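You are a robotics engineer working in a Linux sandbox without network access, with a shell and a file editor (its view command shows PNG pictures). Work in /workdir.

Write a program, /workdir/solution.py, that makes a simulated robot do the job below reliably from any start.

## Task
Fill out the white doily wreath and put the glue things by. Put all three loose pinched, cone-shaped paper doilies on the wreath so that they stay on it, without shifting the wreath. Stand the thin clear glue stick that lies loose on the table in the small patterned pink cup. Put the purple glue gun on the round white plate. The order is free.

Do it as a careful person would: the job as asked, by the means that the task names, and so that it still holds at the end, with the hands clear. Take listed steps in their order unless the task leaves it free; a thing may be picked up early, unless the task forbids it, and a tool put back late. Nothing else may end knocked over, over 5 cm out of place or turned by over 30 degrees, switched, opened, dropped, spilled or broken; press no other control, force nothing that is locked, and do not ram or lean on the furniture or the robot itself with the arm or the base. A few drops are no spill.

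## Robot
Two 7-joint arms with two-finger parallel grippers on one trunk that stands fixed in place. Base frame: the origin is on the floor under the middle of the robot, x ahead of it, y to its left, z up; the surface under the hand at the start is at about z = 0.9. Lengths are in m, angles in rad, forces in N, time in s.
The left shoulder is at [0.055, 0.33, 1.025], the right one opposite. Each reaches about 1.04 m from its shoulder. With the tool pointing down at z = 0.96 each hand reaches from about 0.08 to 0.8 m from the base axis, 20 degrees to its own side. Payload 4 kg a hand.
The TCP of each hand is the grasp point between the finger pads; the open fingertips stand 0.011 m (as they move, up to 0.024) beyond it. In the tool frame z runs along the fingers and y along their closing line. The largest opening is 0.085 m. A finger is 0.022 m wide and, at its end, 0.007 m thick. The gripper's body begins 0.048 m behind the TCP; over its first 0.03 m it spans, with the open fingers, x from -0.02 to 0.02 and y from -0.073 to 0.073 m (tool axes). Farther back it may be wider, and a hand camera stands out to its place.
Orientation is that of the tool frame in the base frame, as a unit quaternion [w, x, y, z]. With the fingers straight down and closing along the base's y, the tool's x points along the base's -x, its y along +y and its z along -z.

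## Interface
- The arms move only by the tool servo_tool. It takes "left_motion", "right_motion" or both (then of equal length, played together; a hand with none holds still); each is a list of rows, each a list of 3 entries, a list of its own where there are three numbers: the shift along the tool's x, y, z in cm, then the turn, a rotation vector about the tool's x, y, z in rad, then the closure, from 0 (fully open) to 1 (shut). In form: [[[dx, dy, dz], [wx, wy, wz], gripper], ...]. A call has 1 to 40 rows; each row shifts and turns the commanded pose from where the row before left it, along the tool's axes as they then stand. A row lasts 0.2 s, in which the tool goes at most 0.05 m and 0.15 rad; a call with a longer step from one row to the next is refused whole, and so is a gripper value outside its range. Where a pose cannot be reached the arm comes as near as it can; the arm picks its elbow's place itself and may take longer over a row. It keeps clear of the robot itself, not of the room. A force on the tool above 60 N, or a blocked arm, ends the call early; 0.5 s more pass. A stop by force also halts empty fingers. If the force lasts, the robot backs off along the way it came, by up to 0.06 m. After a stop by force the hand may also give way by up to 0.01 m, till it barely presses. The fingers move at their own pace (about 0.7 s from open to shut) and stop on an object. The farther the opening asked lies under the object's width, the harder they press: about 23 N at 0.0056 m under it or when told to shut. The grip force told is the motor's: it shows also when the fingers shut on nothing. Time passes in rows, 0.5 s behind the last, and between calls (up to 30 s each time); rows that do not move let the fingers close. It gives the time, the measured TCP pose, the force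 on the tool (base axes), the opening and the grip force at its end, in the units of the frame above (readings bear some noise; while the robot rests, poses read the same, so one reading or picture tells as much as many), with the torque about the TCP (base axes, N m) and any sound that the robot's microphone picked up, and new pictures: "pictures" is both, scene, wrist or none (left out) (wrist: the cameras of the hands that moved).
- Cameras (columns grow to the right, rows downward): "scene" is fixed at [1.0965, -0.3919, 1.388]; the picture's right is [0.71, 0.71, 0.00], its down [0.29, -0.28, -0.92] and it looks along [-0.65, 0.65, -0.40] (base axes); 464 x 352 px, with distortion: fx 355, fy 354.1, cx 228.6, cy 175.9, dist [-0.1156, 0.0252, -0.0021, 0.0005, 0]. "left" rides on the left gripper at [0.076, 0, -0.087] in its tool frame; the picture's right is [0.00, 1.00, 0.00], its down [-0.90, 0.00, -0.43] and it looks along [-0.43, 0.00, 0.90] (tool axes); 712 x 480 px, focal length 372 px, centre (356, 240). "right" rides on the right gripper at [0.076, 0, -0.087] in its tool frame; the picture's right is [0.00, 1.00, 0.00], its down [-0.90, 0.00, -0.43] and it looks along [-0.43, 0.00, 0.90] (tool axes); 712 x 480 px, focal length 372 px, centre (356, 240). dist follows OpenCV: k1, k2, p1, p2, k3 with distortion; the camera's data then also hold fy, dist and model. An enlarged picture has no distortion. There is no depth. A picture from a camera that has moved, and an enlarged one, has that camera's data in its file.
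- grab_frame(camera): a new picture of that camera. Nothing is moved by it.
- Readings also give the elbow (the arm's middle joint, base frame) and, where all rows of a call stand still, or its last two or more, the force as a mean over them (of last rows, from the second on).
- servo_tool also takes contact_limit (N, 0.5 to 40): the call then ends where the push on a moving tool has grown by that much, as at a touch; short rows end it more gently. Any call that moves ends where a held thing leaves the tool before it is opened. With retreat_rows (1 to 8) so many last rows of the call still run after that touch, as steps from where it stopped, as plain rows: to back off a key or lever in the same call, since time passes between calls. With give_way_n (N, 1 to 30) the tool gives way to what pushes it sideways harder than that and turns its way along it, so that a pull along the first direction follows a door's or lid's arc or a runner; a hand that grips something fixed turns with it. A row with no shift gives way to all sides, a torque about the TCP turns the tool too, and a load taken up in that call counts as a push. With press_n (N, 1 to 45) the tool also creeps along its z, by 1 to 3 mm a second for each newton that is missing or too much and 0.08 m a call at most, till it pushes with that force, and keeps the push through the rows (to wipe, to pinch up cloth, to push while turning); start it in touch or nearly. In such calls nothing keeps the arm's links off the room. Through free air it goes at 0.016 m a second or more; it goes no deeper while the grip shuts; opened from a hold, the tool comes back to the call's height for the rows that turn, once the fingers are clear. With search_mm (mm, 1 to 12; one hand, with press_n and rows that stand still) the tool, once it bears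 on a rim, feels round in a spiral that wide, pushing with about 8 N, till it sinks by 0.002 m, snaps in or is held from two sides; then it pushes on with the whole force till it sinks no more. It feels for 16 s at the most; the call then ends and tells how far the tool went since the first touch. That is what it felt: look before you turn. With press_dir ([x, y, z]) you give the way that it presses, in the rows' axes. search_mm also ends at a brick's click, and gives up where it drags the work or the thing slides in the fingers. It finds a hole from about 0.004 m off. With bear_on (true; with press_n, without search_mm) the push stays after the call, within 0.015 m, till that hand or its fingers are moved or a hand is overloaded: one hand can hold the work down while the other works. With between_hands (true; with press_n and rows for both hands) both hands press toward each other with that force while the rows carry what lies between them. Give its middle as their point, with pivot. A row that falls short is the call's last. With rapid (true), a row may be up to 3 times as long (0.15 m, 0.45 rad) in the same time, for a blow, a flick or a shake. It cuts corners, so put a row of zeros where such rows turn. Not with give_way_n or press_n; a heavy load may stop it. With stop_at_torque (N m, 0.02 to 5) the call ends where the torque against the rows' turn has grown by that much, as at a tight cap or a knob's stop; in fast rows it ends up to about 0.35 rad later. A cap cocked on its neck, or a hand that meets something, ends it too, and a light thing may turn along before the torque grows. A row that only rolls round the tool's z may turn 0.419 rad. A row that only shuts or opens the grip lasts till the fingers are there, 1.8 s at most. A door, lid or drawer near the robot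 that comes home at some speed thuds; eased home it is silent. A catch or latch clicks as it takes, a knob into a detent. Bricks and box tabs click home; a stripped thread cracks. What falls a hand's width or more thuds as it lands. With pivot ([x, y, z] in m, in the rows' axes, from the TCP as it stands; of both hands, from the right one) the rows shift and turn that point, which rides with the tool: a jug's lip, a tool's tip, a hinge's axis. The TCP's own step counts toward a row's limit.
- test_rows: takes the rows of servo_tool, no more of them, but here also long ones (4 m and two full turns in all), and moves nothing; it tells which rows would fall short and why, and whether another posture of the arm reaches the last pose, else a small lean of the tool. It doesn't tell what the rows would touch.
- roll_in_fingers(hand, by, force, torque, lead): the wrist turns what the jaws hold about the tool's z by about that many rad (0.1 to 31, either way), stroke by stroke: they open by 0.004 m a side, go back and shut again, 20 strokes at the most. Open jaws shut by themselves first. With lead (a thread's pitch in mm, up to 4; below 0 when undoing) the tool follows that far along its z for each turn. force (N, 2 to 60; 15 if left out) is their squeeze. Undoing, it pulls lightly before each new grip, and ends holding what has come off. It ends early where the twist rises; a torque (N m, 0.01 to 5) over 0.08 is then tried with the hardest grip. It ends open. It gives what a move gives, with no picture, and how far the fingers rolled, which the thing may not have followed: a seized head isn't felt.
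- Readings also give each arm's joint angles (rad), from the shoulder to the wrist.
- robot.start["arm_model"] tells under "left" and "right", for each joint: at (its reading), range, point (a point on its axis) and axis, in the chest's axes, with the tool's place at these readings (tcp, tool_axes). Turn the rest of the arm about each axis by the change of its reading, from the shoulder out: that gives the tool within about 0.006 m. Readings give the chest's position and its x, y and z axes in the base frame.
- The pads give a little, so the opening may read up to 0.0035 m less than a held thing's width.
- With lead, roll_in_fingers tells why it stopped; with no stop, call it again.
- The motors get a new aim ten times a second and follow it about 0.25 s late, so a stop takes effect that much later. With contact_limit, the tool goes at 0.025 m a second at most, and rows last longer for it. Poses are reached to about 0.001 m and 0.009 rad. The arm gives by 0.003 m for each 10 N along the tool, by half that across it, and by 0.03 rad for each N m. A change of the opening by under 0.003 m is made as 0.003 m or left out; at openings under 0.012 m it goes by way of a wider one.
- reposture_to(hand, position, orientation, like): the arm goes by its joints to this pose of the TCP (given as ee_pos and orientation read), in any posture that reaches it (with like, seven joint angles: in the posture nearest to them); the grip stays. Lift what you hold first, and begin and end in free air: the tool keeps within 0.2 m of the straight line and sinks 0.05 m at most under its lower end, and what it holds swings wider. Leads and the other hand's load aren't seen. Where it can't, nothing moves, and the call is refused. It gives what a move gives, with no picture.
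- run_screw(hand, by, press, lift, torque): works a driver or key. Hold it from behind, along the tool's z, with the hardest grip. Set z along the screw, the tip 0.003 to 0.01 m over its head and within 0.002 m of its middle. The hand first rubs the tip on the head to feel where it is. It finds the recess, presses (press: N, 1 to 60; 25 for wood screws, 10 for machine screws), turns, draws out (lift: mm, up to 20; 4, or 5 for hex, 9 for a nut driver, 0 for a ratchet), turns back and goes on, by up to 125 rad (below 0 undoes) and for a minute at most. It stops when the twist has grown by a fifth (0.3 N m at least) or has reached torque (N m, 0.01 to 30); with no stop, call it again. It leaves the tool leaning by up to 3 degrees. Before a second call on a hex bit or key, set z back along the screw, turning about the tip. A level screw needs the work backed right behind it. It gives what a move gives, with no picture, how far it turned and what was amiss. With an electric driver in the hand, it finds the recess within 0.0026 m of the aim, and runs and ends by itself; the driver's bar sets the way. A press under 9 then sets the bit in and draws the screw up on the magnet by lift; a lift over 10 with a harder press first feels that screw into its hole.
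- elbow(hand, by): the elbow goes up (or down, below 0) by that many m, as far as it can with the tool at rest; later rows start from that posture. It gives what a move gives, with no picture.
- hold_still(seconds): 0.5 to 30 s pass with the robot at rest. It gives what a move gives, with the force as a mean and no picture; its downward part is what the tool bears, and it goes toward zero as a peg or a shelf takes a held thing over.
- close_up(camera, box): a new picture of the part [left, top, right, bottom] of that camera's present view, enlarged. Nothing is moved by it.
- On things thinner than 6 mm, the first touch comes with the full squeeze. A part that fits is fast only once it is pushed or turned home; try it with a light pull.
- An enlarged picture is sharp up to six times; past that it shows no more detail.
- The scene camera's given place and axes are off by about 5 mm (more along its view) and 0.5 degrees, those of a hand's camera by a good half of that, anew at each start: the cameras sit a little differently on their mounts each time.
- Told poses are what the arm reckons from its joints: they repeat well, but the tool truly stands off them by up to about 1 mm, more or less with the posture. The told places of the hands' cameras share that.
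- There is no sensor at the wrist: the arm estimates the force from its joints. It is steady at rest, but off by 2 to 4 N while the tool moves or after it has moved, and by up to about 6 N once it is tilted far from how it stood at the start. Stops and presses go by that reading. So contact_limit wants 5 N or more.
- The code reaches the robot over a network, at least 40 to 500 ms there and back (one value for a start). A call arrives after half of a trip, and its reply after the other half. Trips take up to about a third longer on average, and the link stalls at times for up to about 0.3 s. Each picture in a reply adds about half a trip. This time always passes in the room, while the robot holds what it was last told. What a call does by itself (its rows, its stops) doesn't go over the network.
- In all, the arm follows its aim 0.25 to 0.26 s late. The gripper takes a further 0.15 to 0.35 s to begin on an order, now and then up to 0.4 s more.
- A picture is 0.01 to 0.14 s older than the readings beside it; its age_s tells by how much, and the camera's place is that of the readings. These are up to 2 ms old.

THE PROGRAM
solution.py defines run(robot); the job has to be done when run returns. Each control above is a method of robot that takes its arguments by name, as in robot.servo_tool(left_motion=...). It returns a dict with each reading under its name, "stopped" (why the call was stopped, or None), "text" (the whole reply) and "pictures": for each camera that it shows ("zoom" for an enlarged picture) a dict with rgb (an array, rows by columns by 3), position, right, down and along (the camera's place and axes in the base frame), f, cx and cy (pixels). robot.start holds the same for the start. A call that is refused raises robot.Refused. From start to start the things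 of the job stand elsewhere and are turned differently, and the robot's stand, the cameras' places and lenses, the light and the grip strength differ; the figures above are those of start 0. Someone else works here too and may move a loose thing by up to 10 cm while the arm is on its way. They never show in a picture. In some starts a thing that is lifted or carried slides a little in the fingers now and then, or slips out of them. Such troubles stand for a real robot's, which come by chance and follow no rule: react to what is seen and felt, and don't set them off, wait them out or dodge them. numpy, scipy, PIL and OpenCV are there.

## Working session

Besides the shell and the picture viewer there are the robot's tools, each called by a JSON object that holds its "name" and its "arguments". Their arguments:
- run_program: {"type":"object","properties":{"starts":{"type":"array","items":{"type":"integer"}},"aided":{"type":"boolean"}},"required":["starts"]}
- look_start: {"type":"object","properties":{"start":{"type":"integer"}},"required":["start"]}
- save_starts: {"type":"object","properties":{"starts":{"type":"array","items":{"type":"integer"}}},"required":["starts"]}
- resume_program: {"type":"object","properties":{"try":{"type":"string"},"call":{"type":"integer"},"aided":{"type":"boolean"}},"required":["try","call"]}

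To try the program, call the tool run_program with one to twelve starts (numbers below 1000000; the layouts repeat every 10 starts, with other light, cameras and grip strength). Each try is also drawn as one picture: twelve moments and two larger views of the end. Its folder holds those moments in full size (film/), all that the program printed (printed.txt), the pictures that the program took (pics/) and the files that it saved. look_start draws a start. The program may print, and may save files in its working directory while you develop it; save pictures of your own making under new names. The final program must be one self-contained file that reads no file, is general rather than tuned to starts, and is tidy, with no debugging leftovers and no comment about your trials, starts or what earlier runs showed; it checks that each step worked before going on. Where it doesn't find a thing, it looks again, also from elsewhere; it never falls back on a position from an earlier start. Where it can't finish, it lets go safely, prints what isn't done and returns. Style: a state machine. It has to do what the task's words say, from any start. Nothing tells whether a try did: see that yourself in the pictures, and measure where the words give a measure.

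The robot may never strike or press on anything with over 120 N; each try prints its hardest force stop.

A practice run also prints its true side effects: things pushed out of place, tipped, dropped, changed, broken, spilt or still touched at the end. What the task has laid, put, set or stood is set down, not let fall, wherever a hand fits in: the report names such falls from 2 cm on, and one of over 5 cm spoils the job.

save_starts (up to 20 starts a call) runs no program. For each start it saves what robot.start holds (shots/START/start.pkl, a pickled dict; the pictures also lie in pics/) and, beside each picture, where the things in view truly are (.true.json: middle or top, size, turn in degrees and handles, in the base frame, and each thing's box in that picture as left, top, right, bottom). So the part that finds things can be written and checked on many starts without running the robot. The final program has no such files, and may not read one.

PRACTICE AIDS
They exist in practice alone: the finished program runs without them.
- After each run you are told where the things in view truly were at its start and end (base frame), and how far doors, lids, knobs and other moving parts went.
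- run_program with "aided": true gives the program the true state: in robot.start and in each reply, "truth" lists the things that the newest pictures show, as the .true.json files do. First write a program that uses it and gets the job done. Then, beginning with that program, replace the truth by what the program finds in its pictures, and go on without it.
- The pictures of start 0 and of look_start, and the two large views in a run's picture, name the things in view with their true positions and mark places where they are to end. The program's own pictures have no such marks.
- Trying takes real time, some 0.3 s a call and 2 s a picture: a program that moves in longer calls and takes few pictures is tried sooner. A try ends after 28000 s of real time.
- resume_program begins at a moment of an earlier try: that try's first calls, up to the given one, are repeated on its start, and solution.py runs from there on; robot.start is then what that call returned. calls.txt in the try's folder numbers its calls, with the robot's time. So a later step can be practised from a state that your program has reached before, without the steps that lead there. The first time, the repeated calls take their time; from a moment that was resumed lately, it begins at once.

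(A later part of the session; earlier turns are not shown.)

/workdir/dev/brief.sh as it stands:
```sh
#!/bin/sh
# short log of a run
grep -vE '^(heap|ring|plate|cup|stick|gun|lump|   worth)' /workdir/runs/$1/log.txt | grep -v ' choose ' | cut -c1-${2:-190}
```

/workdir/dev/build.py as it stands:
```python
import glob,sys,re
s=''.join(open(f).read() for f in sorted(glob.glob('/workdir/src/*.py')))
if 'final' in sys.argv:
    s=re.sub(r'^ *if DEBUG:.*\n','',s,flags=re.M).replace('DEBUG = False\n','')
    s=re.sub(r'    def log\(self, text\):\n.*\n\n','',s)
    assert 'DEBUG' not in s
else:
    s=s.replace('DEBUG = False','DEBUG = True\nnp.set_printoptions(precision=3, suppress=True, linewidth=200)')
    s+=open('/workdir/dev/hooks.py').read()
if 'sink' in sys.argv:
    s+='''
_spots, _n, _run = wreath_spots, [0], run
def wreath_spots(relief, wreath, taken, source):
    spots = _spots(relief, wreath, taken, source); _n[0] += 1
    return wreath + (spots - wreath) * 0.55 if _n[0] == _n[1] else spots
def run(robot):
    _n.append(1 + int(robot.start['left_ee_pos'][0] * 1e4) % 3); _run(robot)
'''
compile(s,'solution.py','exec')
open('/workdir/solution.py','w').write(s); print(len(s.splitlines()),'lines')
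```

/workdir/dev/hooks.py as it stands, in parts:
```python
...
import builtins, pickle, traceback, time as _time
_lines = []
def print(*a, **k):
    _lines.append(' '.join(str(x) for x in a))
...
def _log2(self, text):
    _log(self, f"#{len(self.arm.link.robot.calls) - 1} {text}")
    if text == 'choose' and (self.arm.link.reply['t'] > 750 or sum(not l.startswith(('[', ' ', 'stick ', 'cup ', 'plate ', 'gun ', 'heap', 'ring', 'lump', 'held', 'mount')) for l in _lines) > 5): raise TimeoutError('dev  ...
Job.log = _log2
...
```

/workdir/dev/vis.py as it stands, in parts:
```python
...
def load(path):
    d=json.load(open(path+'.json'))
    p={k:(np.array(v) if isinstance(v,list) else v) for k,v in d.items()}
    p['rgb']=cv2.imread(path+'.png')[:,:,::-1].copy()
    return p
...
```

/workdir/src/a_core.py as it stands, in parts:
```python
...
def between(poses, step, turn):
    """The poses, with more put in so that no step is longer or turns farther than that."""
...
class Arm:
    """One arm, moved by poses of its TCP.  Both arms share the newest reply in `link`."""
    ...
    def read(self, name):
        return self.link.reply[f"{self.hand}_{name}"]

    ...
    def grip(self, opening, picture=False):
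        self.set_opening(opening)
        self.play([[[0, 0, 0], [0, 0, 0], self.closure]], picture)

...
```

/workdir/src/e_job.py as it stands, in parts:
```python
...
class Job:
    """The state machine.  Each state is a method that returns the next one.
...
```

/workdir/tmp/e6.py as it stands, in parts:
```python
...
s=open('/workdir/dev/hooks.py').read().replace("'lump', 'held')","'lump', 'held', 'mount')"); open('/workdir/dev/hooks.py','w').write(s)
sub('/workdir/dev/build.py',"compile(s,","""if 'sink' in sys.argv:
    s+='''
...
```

View /workdir/runs/013_start21/film.png

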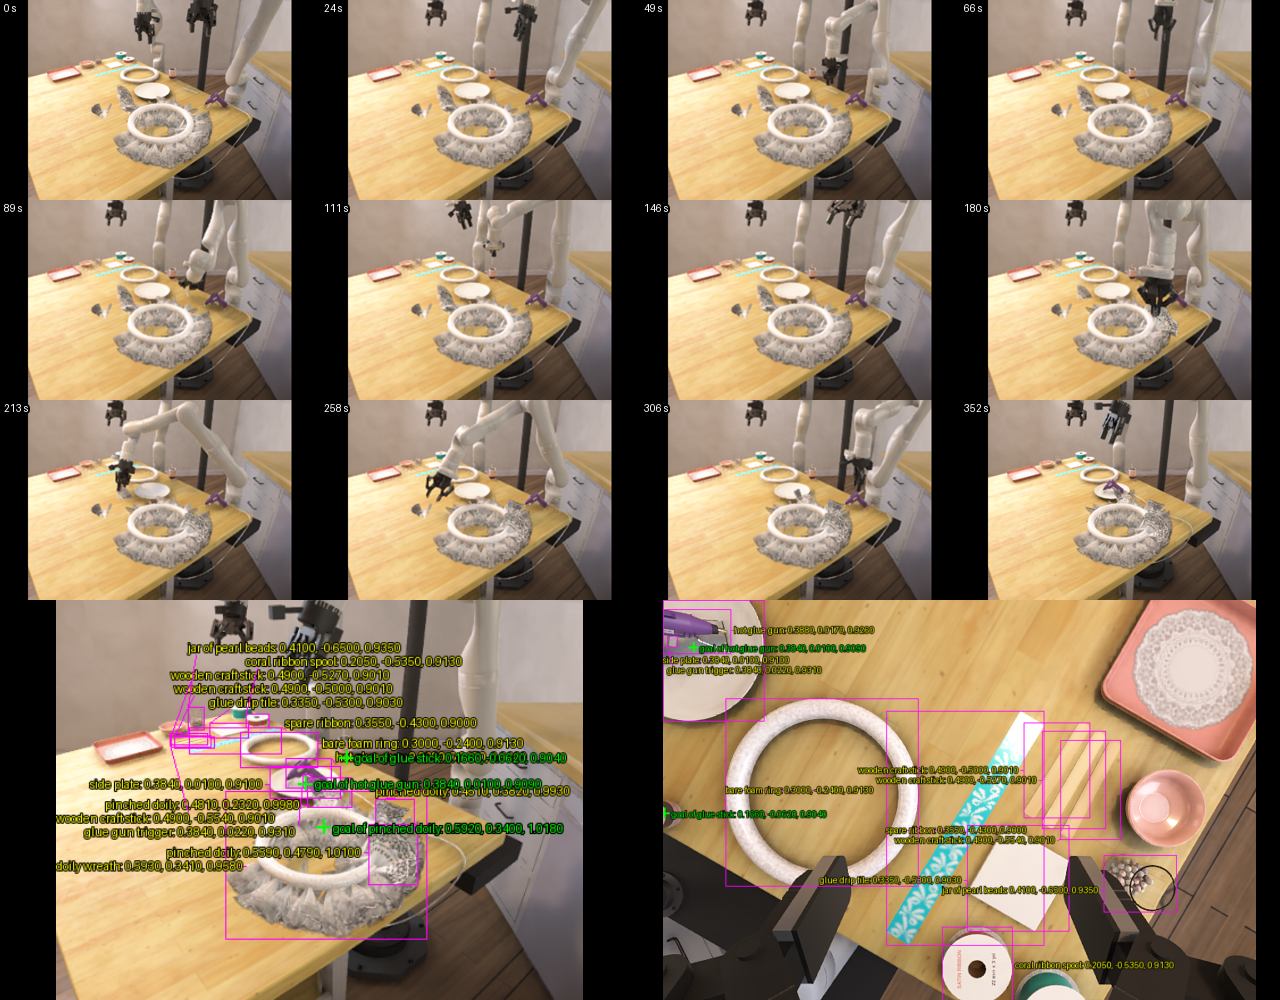

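```bash
cd /workdir && cat > dev/drop.py <<'E'


# fault injection: things are let go part way through their carry
_move, _travel, _run = Arm.move, Job.travel, run
_drops = {}
def _travel2(self, p, R, **k):
    if self.held and not getattr(self, '_rec', 0):
        key = self.chore
        if _drops.get(key):
            u = _drops[key].pop(0)
            if u is not None:
                def cutmove(arm, *poses, **o):
                    Arm.move = _move
                    way = between([arm.pose, *poses], 0.01, 0.05)
                    o.pop('picture', None)
                    _move(arm, *way[1:max(2, int(u * len(way)))][::-3][::-1], **o)
                    arm.grip(0.075 if key == 'gun' else 0.04); arm.link.reply = arm.link.robot.hold_still(seconds=1); arm.grip(0)
                    print('   DROPPED', key, round(u, 2), arm.position)
                    return False
                Arm.move = cutmove
    return _travel(self, p, R, **k)
Job.travel = _travel2
CAP[:] = 1500, 14
def run(robot):
    rng = np.random.default_rng(int(robot.start['left_ee_pos'][0] * 1e4) + int(robot.start['pictures']['scene']['rgb'][::7, ::7].sum()))
    u = lambda: float(rng.uniform(0.15, 0.95))
    _drops.update(stick=[u()], doilies=[u(), None, u(), None, u()], gun=[u()])
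    _run(robot)
E
python3 - <<'E'
s=open('/workdir/dev/hooks.py').read()
s=s.replace("_lines = []","_lines = []\nCAP = [900, 7]").replace("['t'] > 750","['t'] > CAP[0]").replace("for l in _lines) > 5)","for l in _lines) > CAP[1])")
open('/workdir/dev/hooks.py','w').write(s)
s=open('/workdir/dev/build.py').read()
s=s.replace("compile(s,","if 'drop' in sys.argv: s+=open('/workdir/dev/drop.py').read()\ncompile(s,")
open('/workdir/dev/build.py','w').write(s)
E
python3 dev/build.py drop
```

```text
1578 lines
```

{"name": "run_program", "arguments": {"starts": [0,2,3,4,5,6,7,21], "aided": true}}

```text
start 0: the program ran to its end; ended at 696 s after 253 calls; force stops 0; side effects: glue gun was dropped, not set down; hot glue gun was let fall 9 cm into its place; picture: runs/014_start0/film.png
truly, at the start (base frame, m): pinched doily middle [0.583, 0.048, 0.919], its own corners [[0.555, 0.024, 0.962], [0.558, 0.092, 0.921], [0.569, 0.102, 0.906], [0.548, 0.022, 0.954]], 33% lying open; doily wreath middle [0.593, 0.341, 0.958], turned 0.0 degrees; pinched doily middle [0.55, -0.055, 0.922], its own corners [[0.516, -0.006, 0.932], [0.534, -0.1, 0.942], [0.534, -0.108, 0.929], [0.52, -0.009, 0.942]], 24% lying open; pinched doily middle [0.708, 0.048, 0.917], its own corners [[0.737, 0.021, 0.951], [0.667, 0.015, 0.906], [0.656, 0.026, 0.913], [0.749, 0.02, 0.942]], 32% lying open; glue stick middle [0.194, 0.126, 0.903], turned 100.0 degrees; candle cup top [0.162, 0.011, 0.904], turned 5.0 degrees; hot glue gun middle [0.228, 0.328, 0.92], turned -40.0 degrees; side plate middle [0.38, 0.06, 0.91], turned 0.0 degrees; glue stick in the gun middle [0.225, 0.33, 0.969], slid to 0.0 (shut 0.0, open 0.036); small cup middle [0.162, 0.011, 0.935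], turned 5.0 degrees; bare foam ring middle [0.3, -0.24, 0.913], turned 0.0 degrees
truly, at the end (base frame, m): pinched doily middle [0.539, 0.169, 0.979], its own corners [[0.537, 0.122, 0.949], [0.521, 0.15, 1.022], [0.523, 0.17, 1.034], [0.524, 0.125, 0.952]], 28% lying open; doily wreath middle [0.593, 0.341, 0.958], turned 0.0 degrees; pinched doily middle [0.597, 0.481, 1.012], its own corners [[0.558, 0.521, 1.035], [0.596, 0.434, 1.032], [0.594, 0.426, 1.019], [0.566, 0.519, 1.043]], 27% lying open; pinched doily middle [0.529, 0.317, 0.966], its own corners [[0.557, 0.274, 0.96], [0.544, 0.332, 1.014], [0.55, 0.347, 1.009], [0.548, 0.267, 0.961]], 26% lying open; glue stick middle [0.167, 0.019, 0.974], turned -116.0 degrees; candle cup top [0.162, 0.011, 0.904], turned 5.0 degrees; hot glue gun middle [0.38, 0.083, 0.928], turned -49.0 degrees; side plate middle [0.38, 0.06, 0.91], turned 0.0 degrees; spare ribbon middle [0.355, -0.43, 0.9], its own corners [[0.534, -0.454, 0.9], [0.535, -0.416, 0.9], [0.176, -0.406, 0.9], [0.175, -0.444, 0.9]], 100% lying open; glue drip tile middle [0.335, -0.53, 0.903], turned 0.0 degrees; glue stick in the gun middle [0.379, 0.084, 0.977], slid to 0.0 (shut 0.0, open 0.036); wooden craft stick middle [0.49, -0.5, 0.901], turned -2.0 degrees; wooden craft stick middle [0.49, -0.527, 0.901], turned 0.0 degrees; bare foam ring middle [0.3, -0.24, 0.913], turned 0.0 degrees; coral ribbon spool middle [0.205, -0.535, 0.913], turned 30.0 degrees; wooden craft stick middle [0.49, -0.554, 0.901], turned 2.0 degrees
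truly, parts that move: glue stick in the gun slides from 0 (shut) to 36 (open) mm: 0 at the start, 0 to 0 on the way, 0 at the end; glue gun trigger slides from 0 (shut) to 8 (open) mm: -0 at the start, -0 to -0 on the way, -0 at the end
lift_stick: a thing is no longer where it was seen
lift_stick: it slipped out of the fingers
lay_doily: it slipped out of the fingers
lay_doily: it slipped out of the fingers
look_at_doilies: the doily is nowhere to be seen
look_at_doilies: the doily is nowhere to be seen
look_at_doilies: the doily is nowhere to be seen
set_gun_down: it slipped out of the fingers
Not done: not all doilies are on the wreath.
t 696.0 cpu 84

start 2: the program ran to its end; ended at 688 s after 291 calls; force stops 0; side effects: none; picture: runs/014_start2/film.png
truly, at the start (base frame, m): pinched doily middle [0.683, 0.098, 0.919], its own corners [[0.655, 0.074, 0.962], [0.658, 0.142, 0.921], [0.669, 0.152, 0.906], [0.648, 0.072, 0.954]], 33% lying open; doily wreath middle [0.693, 0.391, 0.958], turned 0.0 degrees; pinched doily middle [0.65, -0.005, 0.922], its own corners [[0.616, 0.044, 0.932], [0.634, -0.05, 0.942], [0.634, -0.058, 0.929], [0.62, 0.041, 0.942]], 24% lying open; pinched doily middle [0.808, 0.098, 0.917], its own corners [[0.837, 0.071, 0.951], [0.767, 0.065, 0.906], [0.756, 0.076, 0.913], [0.849, 0.07, 0.942]], 32% lying open; glue stick middle [0.294, 0.176, 0.903], turned 100.0 degrees; candle cup top [0.263, -0.004, 0.904], turned -66.0 degrees; hot glue gun middle [0.328, 0.378, 0.92], turned -40.0 degrees; side plate middle [0.48, 0.11, 0.91], turned 0.0 degrees; glue stick in the gun middle [0.325, 0.38, 0.969], slid to 0.0 (shut 0.0, open 0.036); small cup middle [0.263, -0.004, 0.935], turned -66.0 degrees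; bare foam ring middle [0.4, -0.19, 0.913], turned 0.0 degrees
truly, at the end (base frame, m): pinched doily middle [0.586, 0.286, 1.004], its own corners [[0.598, 0.233, 1.017], [0.602, 0.309, 1.044], [0.603, 0.327, 1.038], [0.589, 0.236, 1.025]], 26% lying open; doily wreath middle [0.693, 0.393, 0.958], turned 0.0 degrees; pinched doily middle [0.703, 0.534, 1.006], its own corners [[0.705, 0.587, 1.036], [0.673, 0.497, 1.026], [0.665, 0.494, 1.013], [0.71, 0.58, 1.043]], 27% lying open; pinched doily middle [0.566, 0.489, 1.02], its own corners [[0.509, 0.489, 0.998], [0.606, 0.462, 0.995], [0.615, 0.471, 0.996], [0.507, 0.488, 1.003]], 37% lying open; glue stick middle [0.265, -0.006, 0.955], turned 83.0 degrees; candle cup top [0.263, -0.004, 0.904], turned -66.0 degrees; hot glue gun middle [0.483, 0.109, 0.926], turned -51.0 degrees; side plate middle [0.48, 0.11, 0.91], turned 0.0 degrees; glue stick in the gun middle [0.481, 0.111, 0.975], slid to 0.0 (shut 0.0, open 0.036); coral ribbon spool middle [0.305, -0.485, 0.913], turned 30.0 degrees; glue drip tile middle [0.435, -0.48, 0.903], turned 0.0 degrees; spare ribbon middle [0.455, -0.38, 0.9], its own corners [[0.634, -0.404, 0.9], [0.635, -0.366, 0.9], [0.276, -0.356, 0.9], [0.275, -0.394, 0.9]], 100% lying open; turquoise ribbon spool middle [0.305, -0.6, 0.921], turned 30.0 degrees; jar of pearl beads middle [0.51, -0.6, 0.935], turned 0.0 degrees; bare foam ring middle [0.4, -0.19, 0.913], turned 0.0 degrees; wooden craft stick middle [0.59, -0.45, 0.901], turned -2.0 degrees
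truly, parts that move: glue stick in the gun slides from 0 (shut) to 36 (open) mm: 0 at the start, 0 to 0 on the way, 0 at the end; glue gun trigger slides from 0 (shut) to 8 (open) mm: -0 at the start, -0 to -0 on the way, -0 at the end
turn_stick: a thing is no longer where it was seen
lift_stick: it slipped out of the fingers
lay_doily: it slipped out of the fingers
lay_doily: it slipped out of the fingers
lay_doily: it slipped out of the fingers
set_gun_down: the hand fell short of its pose
All done.
t 687.6 cpu 84

start 3: the program ran to its end; ended at 784 s after 324 calls; force stops 0; side effects: none; picture: runs/014_start3/film.png
truly, at the start (base frame, m): pinched doily middle [0.633, 0.098, 0.919], its own corners [[0.605, 0.074, 0.962], [0.608, 0.142, 0.921], [0.619, 0.152, 0.906], [0.598, 0.072, 0.954]], 33% lying open; doily wreath middle [0.643, 0.391, 0.958], turned 0.0 degrees; pinched doily middle [0.6, -0.005, 0.922], its own corners [[0.566, 0.044, 0.932], [0.584, -0.05, 0.942], [0.584, -0.058, 0.929], [0.57, 0.041, 0.942]], 24% lying open; pinched doily middle [0.758, 0.098, 0.917], its own corners [[0.787, 0.071, 0.951], [0.717, 0.065, 0.906], [0.706, 0.076, 0.913], [0.799, 0.07, 0.942]], 32% lying open; glue stick middle [0.244, 0.176, 0.903], turned 100.0 degrees; candle cup top [0.248, 0.084, 0.904], turned -173.0 degrees; hot glue gun middle [0.278, 0.378, 0.92], turned -40.0 degrees; side plate middle [0.43, 0.11, 0.91], turned 0.0 degrees; glue stick in the gun middle [0.275, 0.38, 0.969], slid to 0.0 (shut 0.0, open 0.036); bare foam ring middle [0.35, -0.19, 0.913], turned 0.0 degrees; small cup middle [0.248, 0.084, 0.935], turned -173.0 degrees
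truly, at the end (base frame, m): pinched doily middle [0.647, 0.373, 0.922], its own corners [[0.63, 0.361, 0.973], [0.627, 0.418, 0.924], [0.637, 0.426, 0.907], [0.617, 0.36, 0.965]], 30% lying open; doily wreath middle [0.643, 0.391, 0.958], turned 0.0 degrees; pinched doily middle [0.654, 0.534, 1.007], its own corners [[0.648, 0.585, 1.038], [0.628, 0.492, 1.024], [0.621, 0.49, 1.011], [0.654, 0.578, 1.045]], 28% lying open; pinched doily middle [0.53, 0.501, 1.019], its own corners [[0.565, 0.49, 1.051], [0.527, 0.453, 0.997], [0.51, 0.452, 1.0], [0.573, 0.495, 1.045]], 29% lying open; glue stick middle [0.25, 0.082, 0.955], turned -176.0 degrees; candle cup top [0.248, 0.084, 0.904], turned -173.0 degrees; hot glue gun middle [0.432, 0.109, 0.926], turned -49.0 degrees; side plate middle [0.43, 0.11, 0.91], turned 0.0 degrees; glue stick in the gun middle [0.43, 0.112, 0.975], slid to 0.0 (shut 0.0, open 0.036); glue drip tile middle [0.385, -0.48, 0.903], turned 0.0 degrees; spare ribbon middle [0.405, -0.38, 0.9], its own corners [[0.584, -0.404, 0.9], [0.585, -0.366, 0.9], [0.226, -0.356, 0.9], [0.225, -0.394, 0.9]], 100% lying open; coral ribbon spool middle [0.255, -0.485, 0.913], turned 30.0 degrees; glue gun trigger middle [0.428, 0.114, 0.931], slid to -0.0 (shut 0.0, open 0.008); jar of pearl beads middle [0.46, -0.6, 0.935], turned 0.0 degrees; turquoise ribbon spool middle [0.255, -0.6, 0.921], turned 30.0 degrees; wooden craft stick middle [0.54, -0.45, 0.901], turned -2.0 degrees
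truly, parts that move: glue stick in the gun slides from 0 (shut) to 36 (open) mm: 0 at the start, 0 to 0 on the way, 0 at the end; glue gun trigger slides from 0 (shut) to 8 (open) mm: -0 at the start, -0 to -0 on the way, -0 at the end
lift_stick: it slipped out of the fingers
lay_doily: it slipped out of the fingers
lay_doily: it slipped out of the fingers
lay_doily: it slipped out of the fingers
look_at_doilies: the doily is nowhere to be seen
look_at_doilies: the doily is nowhere to be seen
look_at_doilies: the doily is nowhere to be seen
set_gun_down: the hand fell short of its pose
Not done: not all doilies are on the wreath.
t 784.0 cpu 104

start 4: the program ran to its end; ended at 688 s after 283 calls; force stops 0; side effects: none; picture: runs/014_start4/film.png
truly, at the start (base frame, m): pinched doily middle [0.583, 0.098, 0.919], its own corners [[0.555, 0.074, 0.962], [0.558, 0.142, 0.921], [0.569, 0.152, 0.906], [0.548, 0.072, 0.954]], 33% lying open; doily wreath middle [0.593, 0.391, 0.958], turned 0.0 degrees; pinched doily middle [0.55, -0.005, 0.922], its own corners [[0.516, 0.044, 0.932], [0.534, -0.05, 0.942], [0.534, -0.058, 0.929], [0.52, 0.041, 0.942]], 24% lying open; pinched doily middle [0.708, 0.098, 0.917], its own corners [[0.737, 0.071, 0.951], [0.667, 0.065, 0.906], [0.656, 0.076, 0.913], [0.749, 0.07, 0.942]], 32% lying open; glue stick middle [0.194, 0.176, 0.903], turned 100.0 degrees; candle cup top [0.21, 0.056, 0.904], turned 131.0 degrees; hot glue gun middle [0.228, 0.378, 0.92], turned -40.0 degrees; side plate middle [0.38, 0.11, 0.91], turned 0.0 degrees; small cup middle [0.21, 0.056, 0.935], turned 131.0 degrees; bare foam ring middle [0.3, -0.19, 0.913], turned 0.0 degrees
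truly, at the end (base frame, m): pinched doily middle [0.478, 0.486, 1.008], its own corners [[0.424, 0.502, 1.015], [0.496, 0.503, 1.052], [0.519, 0.496, 1.048], [0.433, 0.517, 1.014]], 38% lying open; doily wreath middle [0.593, 0.391, 0.958], turned 0.0 degrees; pinched doily middle [0.614, 0.535, 1.01], its own corners [[0.596, 0.587, 1.035], [0.594, 0.491, 1.03], [0.588, 0.486, 1.016], [0.603, 0.581, 1.043]], 27% lying open; pinched doily middle [0.485, 0.284, 0.998], its own corners [[0.529, 0.287, 1.027], [0.478, 0.231, 0.992], [0.463, 0.231, 0.999], [0.537, 0.293, 1.016]], 31% lying open; glue stick middle [0.244, 0.024, 0.904], turned -161.0 degrees; candle cup top [0.21, 0.056, 0.904], turned 131.0 degrees; hot glue gun middle [0.371, 0.087, 0.926], turned -89.0 degrees; side plate middle [0.38, 0.11, 0.91], turned 0.0 degrees; spare ribbon middle [0.355, -0.38, 0.9], its own corners [[0.534, -0.404, 0.9], [0.535, -0.366, 0.9], [0.176, -0.356, 0.9], [0.175, -0.394, 0.9]], 100% lying open; glue drip tile middle [0.335, -0.48, 0.903], turned 0.0 degrees; jar of pearl beads middle [0.41, -0.6, 0.935], turned 0.0 degrees; wooden craft stick middle [0.49, -0.45, 0.901], turned -2.0 degrees; wooden craft stick middle [0.49, -0.477, 0.901], turned 0.0 degrees; coral ribbon spool middle [0.205, -0.485, 0.913], turned 30.0 degrees; wooden craft stick middle [0.49, -0.504, 0.901], turned 2.0 degrees; glue stick in the gun middle [0.403, 0.123, 0.918], slid to 0.0002 (shut 0.0, open 0.036)
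truly, parts that move: glue stick in the gun slides from 0 (shut) to 36 (open) mm: 0 at the start, 0 to 0.2 on the way, 0.2 at the end; glue gun trigger slides from 0 (shut) to 8 (open) mm: -0 at the start, -0 to -0 on the way, -0 at the end
lift_stick: it slipped out of the fingers
look_at_stick: there is no room to turn the stick
look_at_stick: there is no room to turn the stick
look_at_stick: there is no room to turn the stick
look_at_stick: there is no room to turn the stick
look_at_stick: there is no room to turn the stick
look_at_stick: there is no room to turn the stick
look_at_stick: there is no room to turn the stick
look_at_stick: there is no room to turn the stick
lay_doily: it slipped out of the fingers
lay_doily: it slipped out of the fingers
lay_doily: it slipped out of the fingers
set_gun_down: it slipped out of the fingers
Not done: the glue stick is not in the cup.
t 688.1 cpu 84

start 5: the program ran to its end; ended at 668 s after 270 calls; force stops 0; side effects: none; picture: runs/014_start5/film.png
truly, at the start (base frame, m): pinched doily middle [0.683, 0.148, 0.919], its own corners [[0.655, 0.124, 0.962], [0.658, 0.192, 0.921], [0.669, 0.202, 0.906], [0.648, 0.122, 0.954]], 33% lying open; doily wreath middle [0.693, 0.441, 0.958], turned 0.0 degrees; pinched doily middle [0.65, 0.045, 0.922], its own corners [[0.616, 0.094, 0.932], [0.634, 0.0, 0.942], [0.634, -0.008, 0.929], [0.62, 0.091, 0.942]], 24% lying open; pinched doily middle [0.808, 0.148, 0.917], its own corners [[0.837, 0.121, 0.951], [0.767, 0.115, 0.906], [0.756, 0.126, 0.913], [0.849, 0.12, 0.942]], 32% lying open; glue stick middle [0.294, 0.226, 0.903], turned 100.0 degrees; candle cup top [0.312, 0.089, 0.904], turned -159.0 degrees; hot glue gun middle [0.328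, 0.428, 0.92], turned -40.0 degrees; side plate middle [0.48, 0.16, 0.91], turned 0.0 degrees; glue stick in the gun middle [0.325, 0.43, 0.969], slid to 0.0 (shut 0.0, open 0.036); small cup middle [0.312, 0.089, 0.935], turned -159.0 degrees; bare foam ring middle [0.4, -0.14, 0.913], turned 0.0 degrees
truly, at the end (base frame, m): pinched doily middle [0.541, 0.49, 0.999], its own corners [[0.494, 0.477, 1.028], [0.567, 0.512, 1.037], [0.586, 0.517, 1.025], [0.493, 0.489, 1.026]], 38% lying open; doily wreath middle [0.693, 0.441, 0.958], turned 0.0 degrees; pinched doily middle [0.576, 0.339, 1.0], its own corners [[0.528, 0.375, 1.01], [0.619, 0.347, 1.028], [0.622, 0.341, 1.03], [0.532, 0.38, 1.004]], 37% lying open; pinched doily middle [0.731, 0.581, 1.004], its own corners [[0.773, 0.578, 1.036], [0.711, 0.532, 1.003], [0.696, 0.537, 1.009], [0.782, 0.579, 1.026]], 34% lying open; glue stick middle [0.312, 0.085, 0.955], turned -100.0 degrees; candle cup top [0.312, 0.089, 0.904], turned -159.0 degrees; hot glue gun middle [0.483, 0.16, 0.926], turned -41.0 degrees; side plate middle [0.48, 0.16, 0.91], turned 0.0 degrees; glue stick in the gun middle [0.48, 0.162, 0.975], slid to 0.0 (shut 0.0, open 0.036); coral ribbon spool middle [0.305, -0.435, 0.913], turned 30.0 degrees; glue drip tile middle [0.435, -0.43, 0.903], turned 0.0 degrees; turquoise ribbon spool middle [0.305, -0.55, 0.921], turned 30.0 degrees; spare ribbon middle [0.455, -0.33, 0.9], its own corners [[0.634, -0.354, 0.9], [0.635, -0.316, 0.9], [0.276, -0.306, 0.9], [0.275, -0.344, 0.9]], 100% lying open; jar of pearl beads middle [0.51, -0.55, 0.935], turned 0.0 degrees; wooden craft stick middle [0.59, -0.427, 0.901], turned 0.0 degrees; wooden craft stick middle [0.59, -0.4, 0.901],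 turned -2.0 degrees
truly, parts that move: glue stick in the gun slides from 0 (shut) to 36 (open) mm: 0 at the start, 0 to 0.1 on the way, 0 at the end; glue gun trigger slides from 0 (shut) to 8 (open) mm: -0 at the start, -0 to -0 on the way, -0 at the end
lift_stick: it slipped out of the fingers
lay_doily: it slipped out of the fingers
lay_doily: it slipped out of the fingers
lay_doily: it slipped out of the fingers
set_gun_down: it slipped out of the fingers
All done.
t 667.8 cpu 77

start 6: the program ran to its end; ended at 799 s after 403 calls; force stops 0; side effects: hot glue gun was let fall 5 cm into its place; picture: runs/014_start6/film.png
truly, at the start (base frame, m): pinched doily middle [0.633, 0.048, 0.919], its own corners [[0.605, 0.024, 0.962], [0.608, 0.092, 0.921], [0.619, 0.102, 0.906], [0.598, 0.022, 0.954]], 33% lying open; doily wreath middle [0.643, 0.341, 0.958], turned 0.0 degrees; pinched doily middle [0.6, -0.055, 0.922], its own corners [[0.566, -0.006, 0.932], [0.584, -0.1, 0.942], [0.584, -0.108, 0.929], [0.57, -0.009, 0.942]], 24% lying open; pinched doily middle [0.758, 0.048, 0.917], its own corners [[0.787, 0.021, 0.951], [0.717, 0.015, 0.906], [0.706, 0.026, 0.913], [0.799, 0.02, 0.942]], 32% lying open; glue stick middle [0.244, 0.126, 0.903], turned 100.0 degrees; candle cup top [0.245, -0.056, 0.904], turned 140.0 degrees; hot glue gun middle [0.278, 0.328, 0.92], turned -40.0 degrees; side plate middle [0.43, 0.06, 0.91], turned 0.0 degrees; glue stick in the gun middle [0.275, 0.33, 0.969], slid to 0.0 (shut 0.0, open 0.036); small cup middle [0.245, -0.056, 0.935], turned 140.0 degrees; bare foam ring middle [0.35, -0.24, 0.913], turned 0.0 degrees
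truly, at the end (base frame, m): pinched doily middle [0.681, 0.071, 0.917], its own corners [[0.627, 0.059, 0.905], [0.672, 0.107, 0.951], [0.693, 0.111, 0.956], [0.629, 0.068, 0.9]], 33% lying open; doily wreath middle [0.643, 0.341, 0.958], turned 0.0 degrees; pinched doily middle [0.634, 0.099, 0.923], its own corners [[0.635, 0.118, 0.98], [0.61, 0.053, 0.915], [0.601, 0.059, 0.905], [0.643, 0.109, 0.98]], 29% lying open; pinched doily middle [0.758, 0.048, 0.917], its own corners [[0.787, 0.021, 0.951], [0.717, 0.015, 0.906], [0.706, 0.026, 0.913], [0.799, 0.02, 0.942]], 32% lying open; glue stick middle [0.211, -0.042, 0.903], turned 53.0 degrees; candle cup top [0.245, -0.056, 0.904], turned 140.0 degrees; hot glue gun middle [0.399, 0.15, 0.923], turned -62.0 degrees; side plate middle [0.43, 0.06, 0.91], turned 0.0 degrees; glue stick in the gun middle [0.397, 0.155, 0.971], slid to 0.0006 (shut 0.0, open 0.036); spare ribbon middle [0.405, -0.43, 0.9], its own corners [[0.584, -0.454, 0.9], [0.585, -0.416, 0.9], [0.226, -0.406, 0.9], [0.225, -0.444, 0.9]], 100% lying open; glue drip tile middle [0.385, -0.53, 0.903], turned 0.0 degrees; coral ribbon spool middle [0.255, -0.535, 0.913], turned 30.0 degrees; bare foam ring middle [0.35, -0.24, 0.913], turned 0.0 degrees; wooden craft stick middle [0.54, -0.5, 0.901], turned -2.0 degrees; wooden craft stick middle [0.54, -0.527, 0.901], turned 0.0 degrees; jar of pearl beads middle [0.46, -0.65, 0.935], turned 0.0 degrees
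truly, parts that move: glue stick in the gun slides from 0 (shut) to 36 (open) mm: 0 at the start, 0 to 0.6 on the way, 0.6 at the end; glue gun trigger slides from 0 (shut) to 8 (open) mm: -0 at the start, -0 to -0 on the way, -0 at the end
lift_stick: it slipped out of the fingers
look_at_stick: there is no room to turn the stick
look_at_stick: there is no room to turn the stick
look_at_stick: there is no room to turn the stick
look_at_stick: there is no room to turn the stick
look_at_stick: there is no room to turn the stick
look_at_stick: there is no room to turn the stick
look_at_stick: there is no room to turn the stick
look_at_stick: there is no room to turn the stick
pick_doily: a thing is no longer where it was seen
lay_doily: it slipped out of the fingers
look_at_doilies: the doily is nowhere to be seen
look_at_doilies: the doily is nowhere to be seen
look_at_doilies: the doily is nowhere to be seen
set_gun_down: it slipped out of the fingers
Traceback (most recent call last):
  File "solution.py", line 1542, in run
    Job(rec).run()
    ~~~~~~~~~~~~^^
  File "solution.py", line 1160, in run
    if DEBUG: self.log(state.__name__)
              ~~~~~~~~^^^^^^^^^^^^^^^^
  File "solution.py", line 1537, in _log2
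    if text == 'choose' and (self.arm.link.reply['t'] > CAP[0] or sum(not l.startswith(('[', ' ', 'stick ', 'cup ', 'plate ', 'gun ', 'heap', 'ring', 'lump', 'held', 'mount')) for l in _lines) > CAP[1]): raise TimeoutError('dev cap')
                                                                                                                                                                                                            ^^^^^^^^^^^^^^^^^^^^^^^^^^^^^
TimeoutError: dev cap

t 799.3 cpu 175

start 7: the program ran to its end; ended at 802 s after 292 calls; force stops 0; side effects: glue stick is still touched; glue stick was dropped, not set down; glue gun was dropped, not set down; hot glue gun was let fall 6 cm into its place; picture: runs/014_start7/film.png
truly, at the start (base frame, m): pinched doily middle [0.633, 0.148, 0.919], its own corners [[0.605, 0.124, 0.962], [0.608, 0.192, 0.921], [0.619, 0.202, 0.906], [0.598, 0.122, 0.954]], 33% lying open; doily wreath middle [0.643, 0.441, 0.958], turned 0.0 degrees; pinched doily middle [0.6, 0.045, 0.922], its own corners [[0.566, 0.094, 0.932], [0.584, 0.0, 0.942], [0.584, -0.008, 0.929], [0.57, 0.091, 0.942]], 24% lying open; pinched doily middle [0.758, 0.148, 0.917], its own corners [[0.787, 0.121, 0.951], [0.717, 0.115, 0.906], [0.706, 0.126, 0.913], [0.799, 0.12, 0.942]], 32% lying open; glue stick middle [0.244, 0.226, 0.903], turned 100.0 degrees; candle cup top [0.213, 0.056, 0.904], turned -110.0 degrees; hot glue gun middle [0.278, 0.428, 0.92], turned -40.0 degrees; side plate middle [0.43, 0.16, 0.91], turned 0.0 degrees; glue stick in the gun middle [0.275, 0.43, 0.969], slid to 0.0 (shut 0.0, open 0.036); small cup middle [0.213, 0.056, 0.935], turned -110.0 degrees; bare foam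 ring middle [0.35, -0.14, 0.913], turned 0.0 degrees
truly, at the end (base frame, m): pinched doily middle [0.516, 0.361, 0.989], its own corners [[0.554, 0.399, 1.008], [0.52, 0.327, 1.025], [0.509, 0.317, 1.021], [0.561, 0.391, 1.004]], 38% lying open; doily wreath middle [0.662, 0.413, 0.958], turned 0.0 degrees; pinched doily middle [0.662, 0.558, 1.012], its own corners [[0.631, 0.6, 1.041], [0.655, 0.509, 1.028], [0.651, 0.503, 1.014], [0.639, 0.596, 1.049]], 28% lying open; pinched doily middle [0.538, 0.495, 1.013], its own corners [[0.578, 0.466, 0.999], [0.523, 0.476, 1.061], [0.527, 0.489, 1.068], [0.571, 0.459, 0.992]], 29% lying open; glue stick middle [0.145, 0.039, 0.743], turned -138.0 degrees; candle cup top [0.213, 0.056, 0.904], turned -110.0 degrees; hot glue gun middle [0.442, 0.164, 0.926], turned -44.0 degrees; side plate middle [0.43, 0.16, 0.91], turned 0.0 degrees; glue stick in the gun middle [0.44, 0.166, 0.975], slid to 0.0 (shut 0.0, open 0.036); glue drip tile middle [0.385, -0.43, 0.903], turned 0.0 degrees; coral ribbon spool middle [0.255, -0.435, 0.913], turned 30.0 degrees; jar of pearl beads middle [0.46, -0.55, 0.935], turned 0.0 degrees; spare ribbon middle [0.405, -0.33, 0.9], its own corners [[0.584, -0.354, 0.9], [0.585, -0.316, 0.9], [0.226, -0.306, 0.9], [0.225, -0.344, 0.9]], 100% lying open; turquoise ribbon spool middle [0.255, -0.55, 0.921], turned 30.0 degrees; wooden craft stick middle [0.54, -0.427, 0.901], turned 0.0 degrees; wooden craft stick middle [0.54, -0.4, 0.901], turned -2.0 degrees
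truly, parts that move: glue stick in the gun slides from 0 (shut) to 36 (open) mm: 0 at the start, 0 to 0 on the way, 0 at the end; glue gun trigger slides from 0 (shut) to 8 (open) mm: -0 at the start, -0 to -0 on the way, -0 at the end
turn_stick: a thing is no longer where it was seen
lift_stick: it slipped out of the fingers
look_at_stick: the stick is nowhere to be seen
look_at_stick: the stick is nowhere to be seen
lay_doily: it slipped out of the fingers
lay_doily: it slipped out of the fingers
pick_doily: the fingers shut to 0.0000 m
pick_doily: the fingers shut to 0.0000 m
lay_doily: it slipped out of the fingers
set_gun_down: it slipped out of the fingers
Not done: the glue stick is not in the cup.
t 801.8 cpu 99

start 21: the program ran to its end; ended at 523 s after 212 calls; force stops 0; side effects: none; picture: runs/014_start21/film.png
truly, at the start (base frame, m): pinched doily middle [0.583, 0.048, 0.919], its own corners [[0.555, 0.024, 0.962], [0.558, 0.092, 0.921], [0.569, 0.102, 0.906], [0.548, 0.022, 0.954]], 33% lying open; doily wreath middle [0.593, 0.341, 0.958], turned 0.0 degrees; pinched doily middle [0.55, -0.055, 0.922], its own corners [[0.516, -0.006, 0.932], [0.534, -0.1, 0.942], [0.534, -0.108, 0.929], [0.52, -0.009, 0.942]], 24% lying open; pinched doily middle [0.708, 0.048, 0.917], its own corners [[0.737, 0.021, 0.951], [0.667, 0.015, 0.906], [0.656, 0.026, 0.913], [0.749, 0.02, 0.942]], 32% lying open; glue stick middle [0.194, 0.126, 0.903], turned 100.0 degrees; candle cup top [0.166, -0.062, 0.904], turned -153.0 degrees; hot glue gun middle [0.228, 0.328, 0.92], turned -40.0 degrees; side plate middle [0.384, 0.01, 0.91], turned -178.0 degrees; glue stick in the gun middle [0.225, 0.33, 0.969], slid to 0.0 (shut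 0.0, open 0.036); small cup middle [0.166, -0.062, 0.935], turned -153.0 degrees; bare foam ring middle [0.3, -0.24, 0.913], turned 0.0 degrees; glue gun trigger middle [0.223, 0.332, 0.925], slid to -0.0 (shut 0.0, open 0.008)
truly, at the end (base frame, m): pinched doily middle [0.604, 0.488, 1.002], its own corners [[0.547, 0.489, 1.006], [0.615, 0.516, 1.042], [0.639, 0.516, 1.039], [0.551, 0.502, 1.003]], 38% lying open; doily wreath middle [0.593, 0.341, 0.958], turned 0.0 degrees; pinched doily middle [0.508, 0.441, 1.009], its own corners [[0.543, 0.393, 1.0], [0.466, 0.435, 1.039], [0.467, 0.444, 1.046], [0.537, 0.392, 0.993]], 33% lying open; pinched doily middle [0.545, 0.172, 0.978], its own corners [[0.578, 0.132, 0.977], [0.501, 0.153, 1.004], [0.504, 0.16, 1.015], [0.579, 0.131, 0.962]], 33% lying open; glue stick middle [0.161, -0.069, 0.952], turned -126.0 degrees; candle cup top [0.166, -0.062, 0.904], turned -153.0 degrees; hot glue gun middle [0.387, 0.012, 0.926], turned -57.0 degrees; side plate middle [0.384, 0.01, 0.91], turned -177.0 degrees; spare ribbon middle [0.355, -0.43, 0.9], its own corners [[0.534, -0.454, 0.9], [0.535, -0.416, 0.9], [0.176, -0.406, 0.9], [0.175, -0.444, 0.9]], 100% lying open; glue drip tile middle [0.335, -0.53, 0.903], turned 0.0 degrees; wooden craft stick middle [0.49, -0.5, 0.901], turned -2.0 degrees; bare foam ring middle [0.3, -0.24, 0.913], turned 0.0 degrees; wooden craft stick middle [0.49, -0.527, 0.901], turned 0.0 degrees; coral ribbon spool middle [0.205, -0.535, 0.913], turned 30.0 degrees; wooden craft stick middle [0.49, -0.554, 0.901], turned 2.0 degrees; jar of pearl beads middle [0.41, -0.65, 0.935], turned 0.0 degrees
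truly, parts that move: glue stick in the gun slides from 0 (shut) to 36 (open) mm: 0 at the start, 0 to 0 on the way, 0 at the end; glue gun trigger slides from 0 (shut) to 8 (open) mm: -0 at the start, -0 to -0 on the way, -0 at the end
turn_stick: a thing is no longer where it was seen
lift_stick: it slipped out of the fingers
lay_doily: it slipped out of the fingers
lay_doily: it slipped out of the fingers
lay_doily: it slipped out of the fingers
set_gun_down: it slipped out of the fingers
All done.
t 522.8 cpu 64
```

```bash
cd /workdir && sh dev/brief.sh 014_start7 170 | grep -vE 'bar in|still 1.0' | sed -n '14,75p'; python3 - <<'E'
import pickle
c=pickle.load(open('/workdir/runs/014_start7/calls.pkl','rb')); last=None
for k,(n,kw,r) in enumerate(c):
    if isinstance(r,dict):
        for t in r.get('truth') or []:
            if t['name']=='doily wreath' and t['centre']!=last: print(k,t['centre']); last=t['centre']
E
```

```text
   DROPPED stick 0.65 [0.24  0.125 1.094]
lift_stick: it slipped out of the fingers
[155] #57 recover [0.24  0.125 1.094] 0.0
[169] #61 look_at_stick [0.234 0.199 1.236] 0.0301
look_at_stick: the stick is nowhere to be seen
[230] #85 recover [0.626 0.132 1.237] 0.0847
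[237] #87 look_at_stick [0.234 0.198 1.236] 0.0847
look_at_stick: the stick is nowhere to be seen
[289] #108 recover [0.626 0.132 1.237] 0.0847
[295] #110 look_at_doilies [0.234 0.198 1.237] 0.0847
   plan [0.639 0.15  0.9  ] [0.643 0.141 0.97 ] [ 0.25  -0.933  0.259] [ 0.067 -0.25  -0.966] 0.042 score -1.5 az 90 lift 0.092 turn 60 across 0.002
[315] #119 pick_doily [0.611 0.131 1.086] 0.0847
[329] #123 lay_doily [0.644 0.142 1.031] 0.0018
   DROPPED doilies 0.6 [0.643 0.402 1.132]
lay_doily: it slipped out of the fingers
[340] #127 recover [0.643 0.402 1.132] 0.0
[350] #130 look_at_doilies [0.234 0.198 1.236] 0.042
   plan [0.603 0.05  0.9  ] [0.596 0.048 0.962] [-0.75  -0.433 -0.5  ] [ 0.433  0.25  -0.866] 0.042 score 1.2 az 90 lift 0.093 turn 0 across 0.001
[371] #139 pick_doily [0.579 0.042 1.087] 0.0851
[385] #143 lay_doily [0.596 0.048 1.022] 0.0018
[400] #147 look_at_doilies [0.608 0.57  1.116] 0.0336
   on wreath 781 655 [-0.012  0.148  0.092] hole 466
   on wreath 1 1 [0.121 0.143 0.085] hole 466
   plan [0.76  0.154 0.9  ] [0.782 0.156 0.975] [0.9   0.375 0.224] [ 0.375 -0.4   -0.837] 0.042 score -2.3 az 140 lift 0.091 turn 60 across 0.002
[422] #156 pick_doily [0.707 0.126 1.075] 0.0851
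   still 0.9986953685583823
   still 0.999340804218853
[438] #160 lay_doily [0.782 0.156 1.035] 0.0018
   DROPPED doilies 0.43 [0.684 0.294 1.131]
lay_doily: it slipped out of the fingers
[447] #164 recover [0.684 0.294 1.131] 0.0
[461] #167 look_at_doilies [0.234 0.199 1.236] 0.0423
   on wreath 880 749 [-0.013  0.147  0.094] hole 550
   on wreath 26 9 [ 0.06  -0.161  0.056] hole 550
   plan [0.733 0.307 0.9  ] [0.744 0.304 0.977] [-0.099 -0.87  -0.483] [ 0.346  0.425 -0.837] 0.042 score -4.9 az 140 lift 0.092 turn 40 across 0.000
[482] #176 pick_doily [0.693 0.268 1.086] 0.0851
[496] #180 lay_doily [0.743 0.304 1.037] 0.0018
[511] #184 look_at_doilies [0.538 0.5   1.128] 0.0343
   on wreath 1608 837 [-0.017  0.146  0.095] hole 604
   on wreath 628 591 [-0.11   0.077  0.099] hole 604
   on wreath 17 9 [0.062 0.149 0.085] hole 604
   on wreath 1384 877 [-0.012  0.147  0.094] hole 1126
   on wreath 327 279 [-0.112  0.082  0.095] hole 1126
   on wreath 8 5 [0.064 0.128 0.089] hole 1126
   plan [0.648 0.434 0.9  ] [0.617 0.433 0.996] [ 0.25  -0.933 -0.259] [-0.067  0.25  -0.966] 0.042 score -5.6 az -140 lift 0.068 turn -40 across 0.004
[530] #193 pick_doily [0.63  0.389 1.156] 0.0851
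pick_doily: the fingers shut to 0.0000 m
[541] #196 recover [0.616 0.432 0.997] 0.0
[557] #201 look_at_doilies [0.234 0.199 1.237] 0.0423
   on wreath 1061 529 [-0.016  0.145  0.092] hole 421
   on wreath 382 360 [-0.111  0.083  0.095] hole 421
   on wreath 3 3 [-0.006 -0.149  0.083] hole 421
   on wreath 1325 794 [-0.017  0.145  0.095] hole 1156
   on wreath 343 286 [-0.11   0.082  0.094] hole 1156
   on wreath 19 9 [0.066 0.175 0.09 ] hole 1156
   plan [0.65  0.435 0.9  ] [0.624 0.44  0.993] [ 0.    -0.966 -0.259] [ 0.     0.259 -0.966] 0.042 score -5.3 az -140 lift 0.068 turn -40 across 0.003
[577] #210 pick_doily [0.634 0.393 1.156] 0.0851
pick_doily: the fingers shut to 0.0000 m
[588] #213 recover [0.624 0.44  0.993] 0.0
[601] #218 look_at_doilies [0.234 0.198 1.236] 0.042
   on wreath 1050 516 [-0.014  0.146  0.092] hole 357
   on wreath 380 362 [-0.11   0.08   0.094] hole 357
0 [0.643, 0.441, 0.958]
229 [0.649, 0.44, 0.958]
230 [0.665, 0.433, 0.958]
231 [0.668, 0.432, 0.958]
253 [0.662, 0.413, 0.958]
```

```bash
cd /workdir && grep -H DROPPED runs/014_*/log.txt | sed 's/runs.014_//; s/.log.txt//' | cut -c1-90
```

```text
start0:   DROPPED stick 0.7 [0.202 0.069 1.099]
start0:   DROPPED doilies 0.54 [0.593 0.272 1.129]
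start0:   DROPPED doilies 0.89 [0.49  0.388 1.134]
start0:   DROPPED gun 0.8 [0.371 0.081 1.062]
start2:   DROPPED stick 0.32 [0.329 0.151 1.019]
start2:   DROPPED doilies 0.78 [0.689 0.453 1.134]
start2:   DROPPED doilies 0.41 [0.705 0.241 1.101]
start2:   DROPPED doilies 0.45 [0.662 0.362 1.109]
start2:   DROPPED gun 0.16 [0.34  0.358 0.981]
start21:   DROPPED stick 0.91 [ 0.19  -0.036  1.144]
start21:   DROPPED doilies 0.34 [0.565 0.155 1.105]
start21:   DROPPED doilies 0.45 [0.514 0.168 1.109]
start21:   DROPPED doilies 0.69 [0.539 0.186 1.099]
start21:   DROPPED gun 0.72 [0.344 0.102 1.008]
start3:   DROPPED stick 0.81 [0.27  0.128 1.129]
start3:   DROPPED doilies 0.8 [0.64  0.47  1.136]
start3:   DROPPED doilies 0.16 [0.757 0.143 1.069]
start3:   DROPPED doilies 0.53 [0.573 0.338 1.115]
start3:   DROPPED gun 0.21 [0.305 0.337 0.99 ]
start4:   DROPPED stick 0.85 [0.228 0.095 1.136]
start4:   DROPPED doilies 0.61 [0.609 0.365 1.137]
start4:   DROPPED doilies 0.66 [0.568 0.372 1.159]
start4:   DROPPED doilies 0.64 [0.521 0.466 1.133]
start4:   DROPPED gun 0.65 [0.331 0.195 1.028]
start5:   DROPPED stick 0.52 [0.321 0.172 1.065]
start5:   DROPPED doilies 0.28 [0.694 0.235 1.118]
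start5:   DROPPED doilies 0.33 [0.684 0.212 1.095]
start5:   DROPPED doilies 0.28 [0.801 0.269 1.112]
start5:   DROPPED gun 0.38 [0.386 0.332 1.005]
start6:   DROPPED stick 0.73 [0.256 0.001 1.109]
start6:   DROPPED doilies 0.35 [0.608 0.109 1.096]
start6:   DROPPED gun 0.68 [0.376 0.151 1.015]
start7:   DROPPED stick 0.65 [0.24  0.125 1.094]
start7:   DROPPED doilies 0.6 [0.643 0.402 1.132]
start7:   DROPPED doilies 0.43 [0.684 0.294 1.131]
start7:   DROPPED doilies 0.63 [0.595 0.377 1.109]
start7:   DROPPED gun 0.93 [0.434 0.16  1.034]
```

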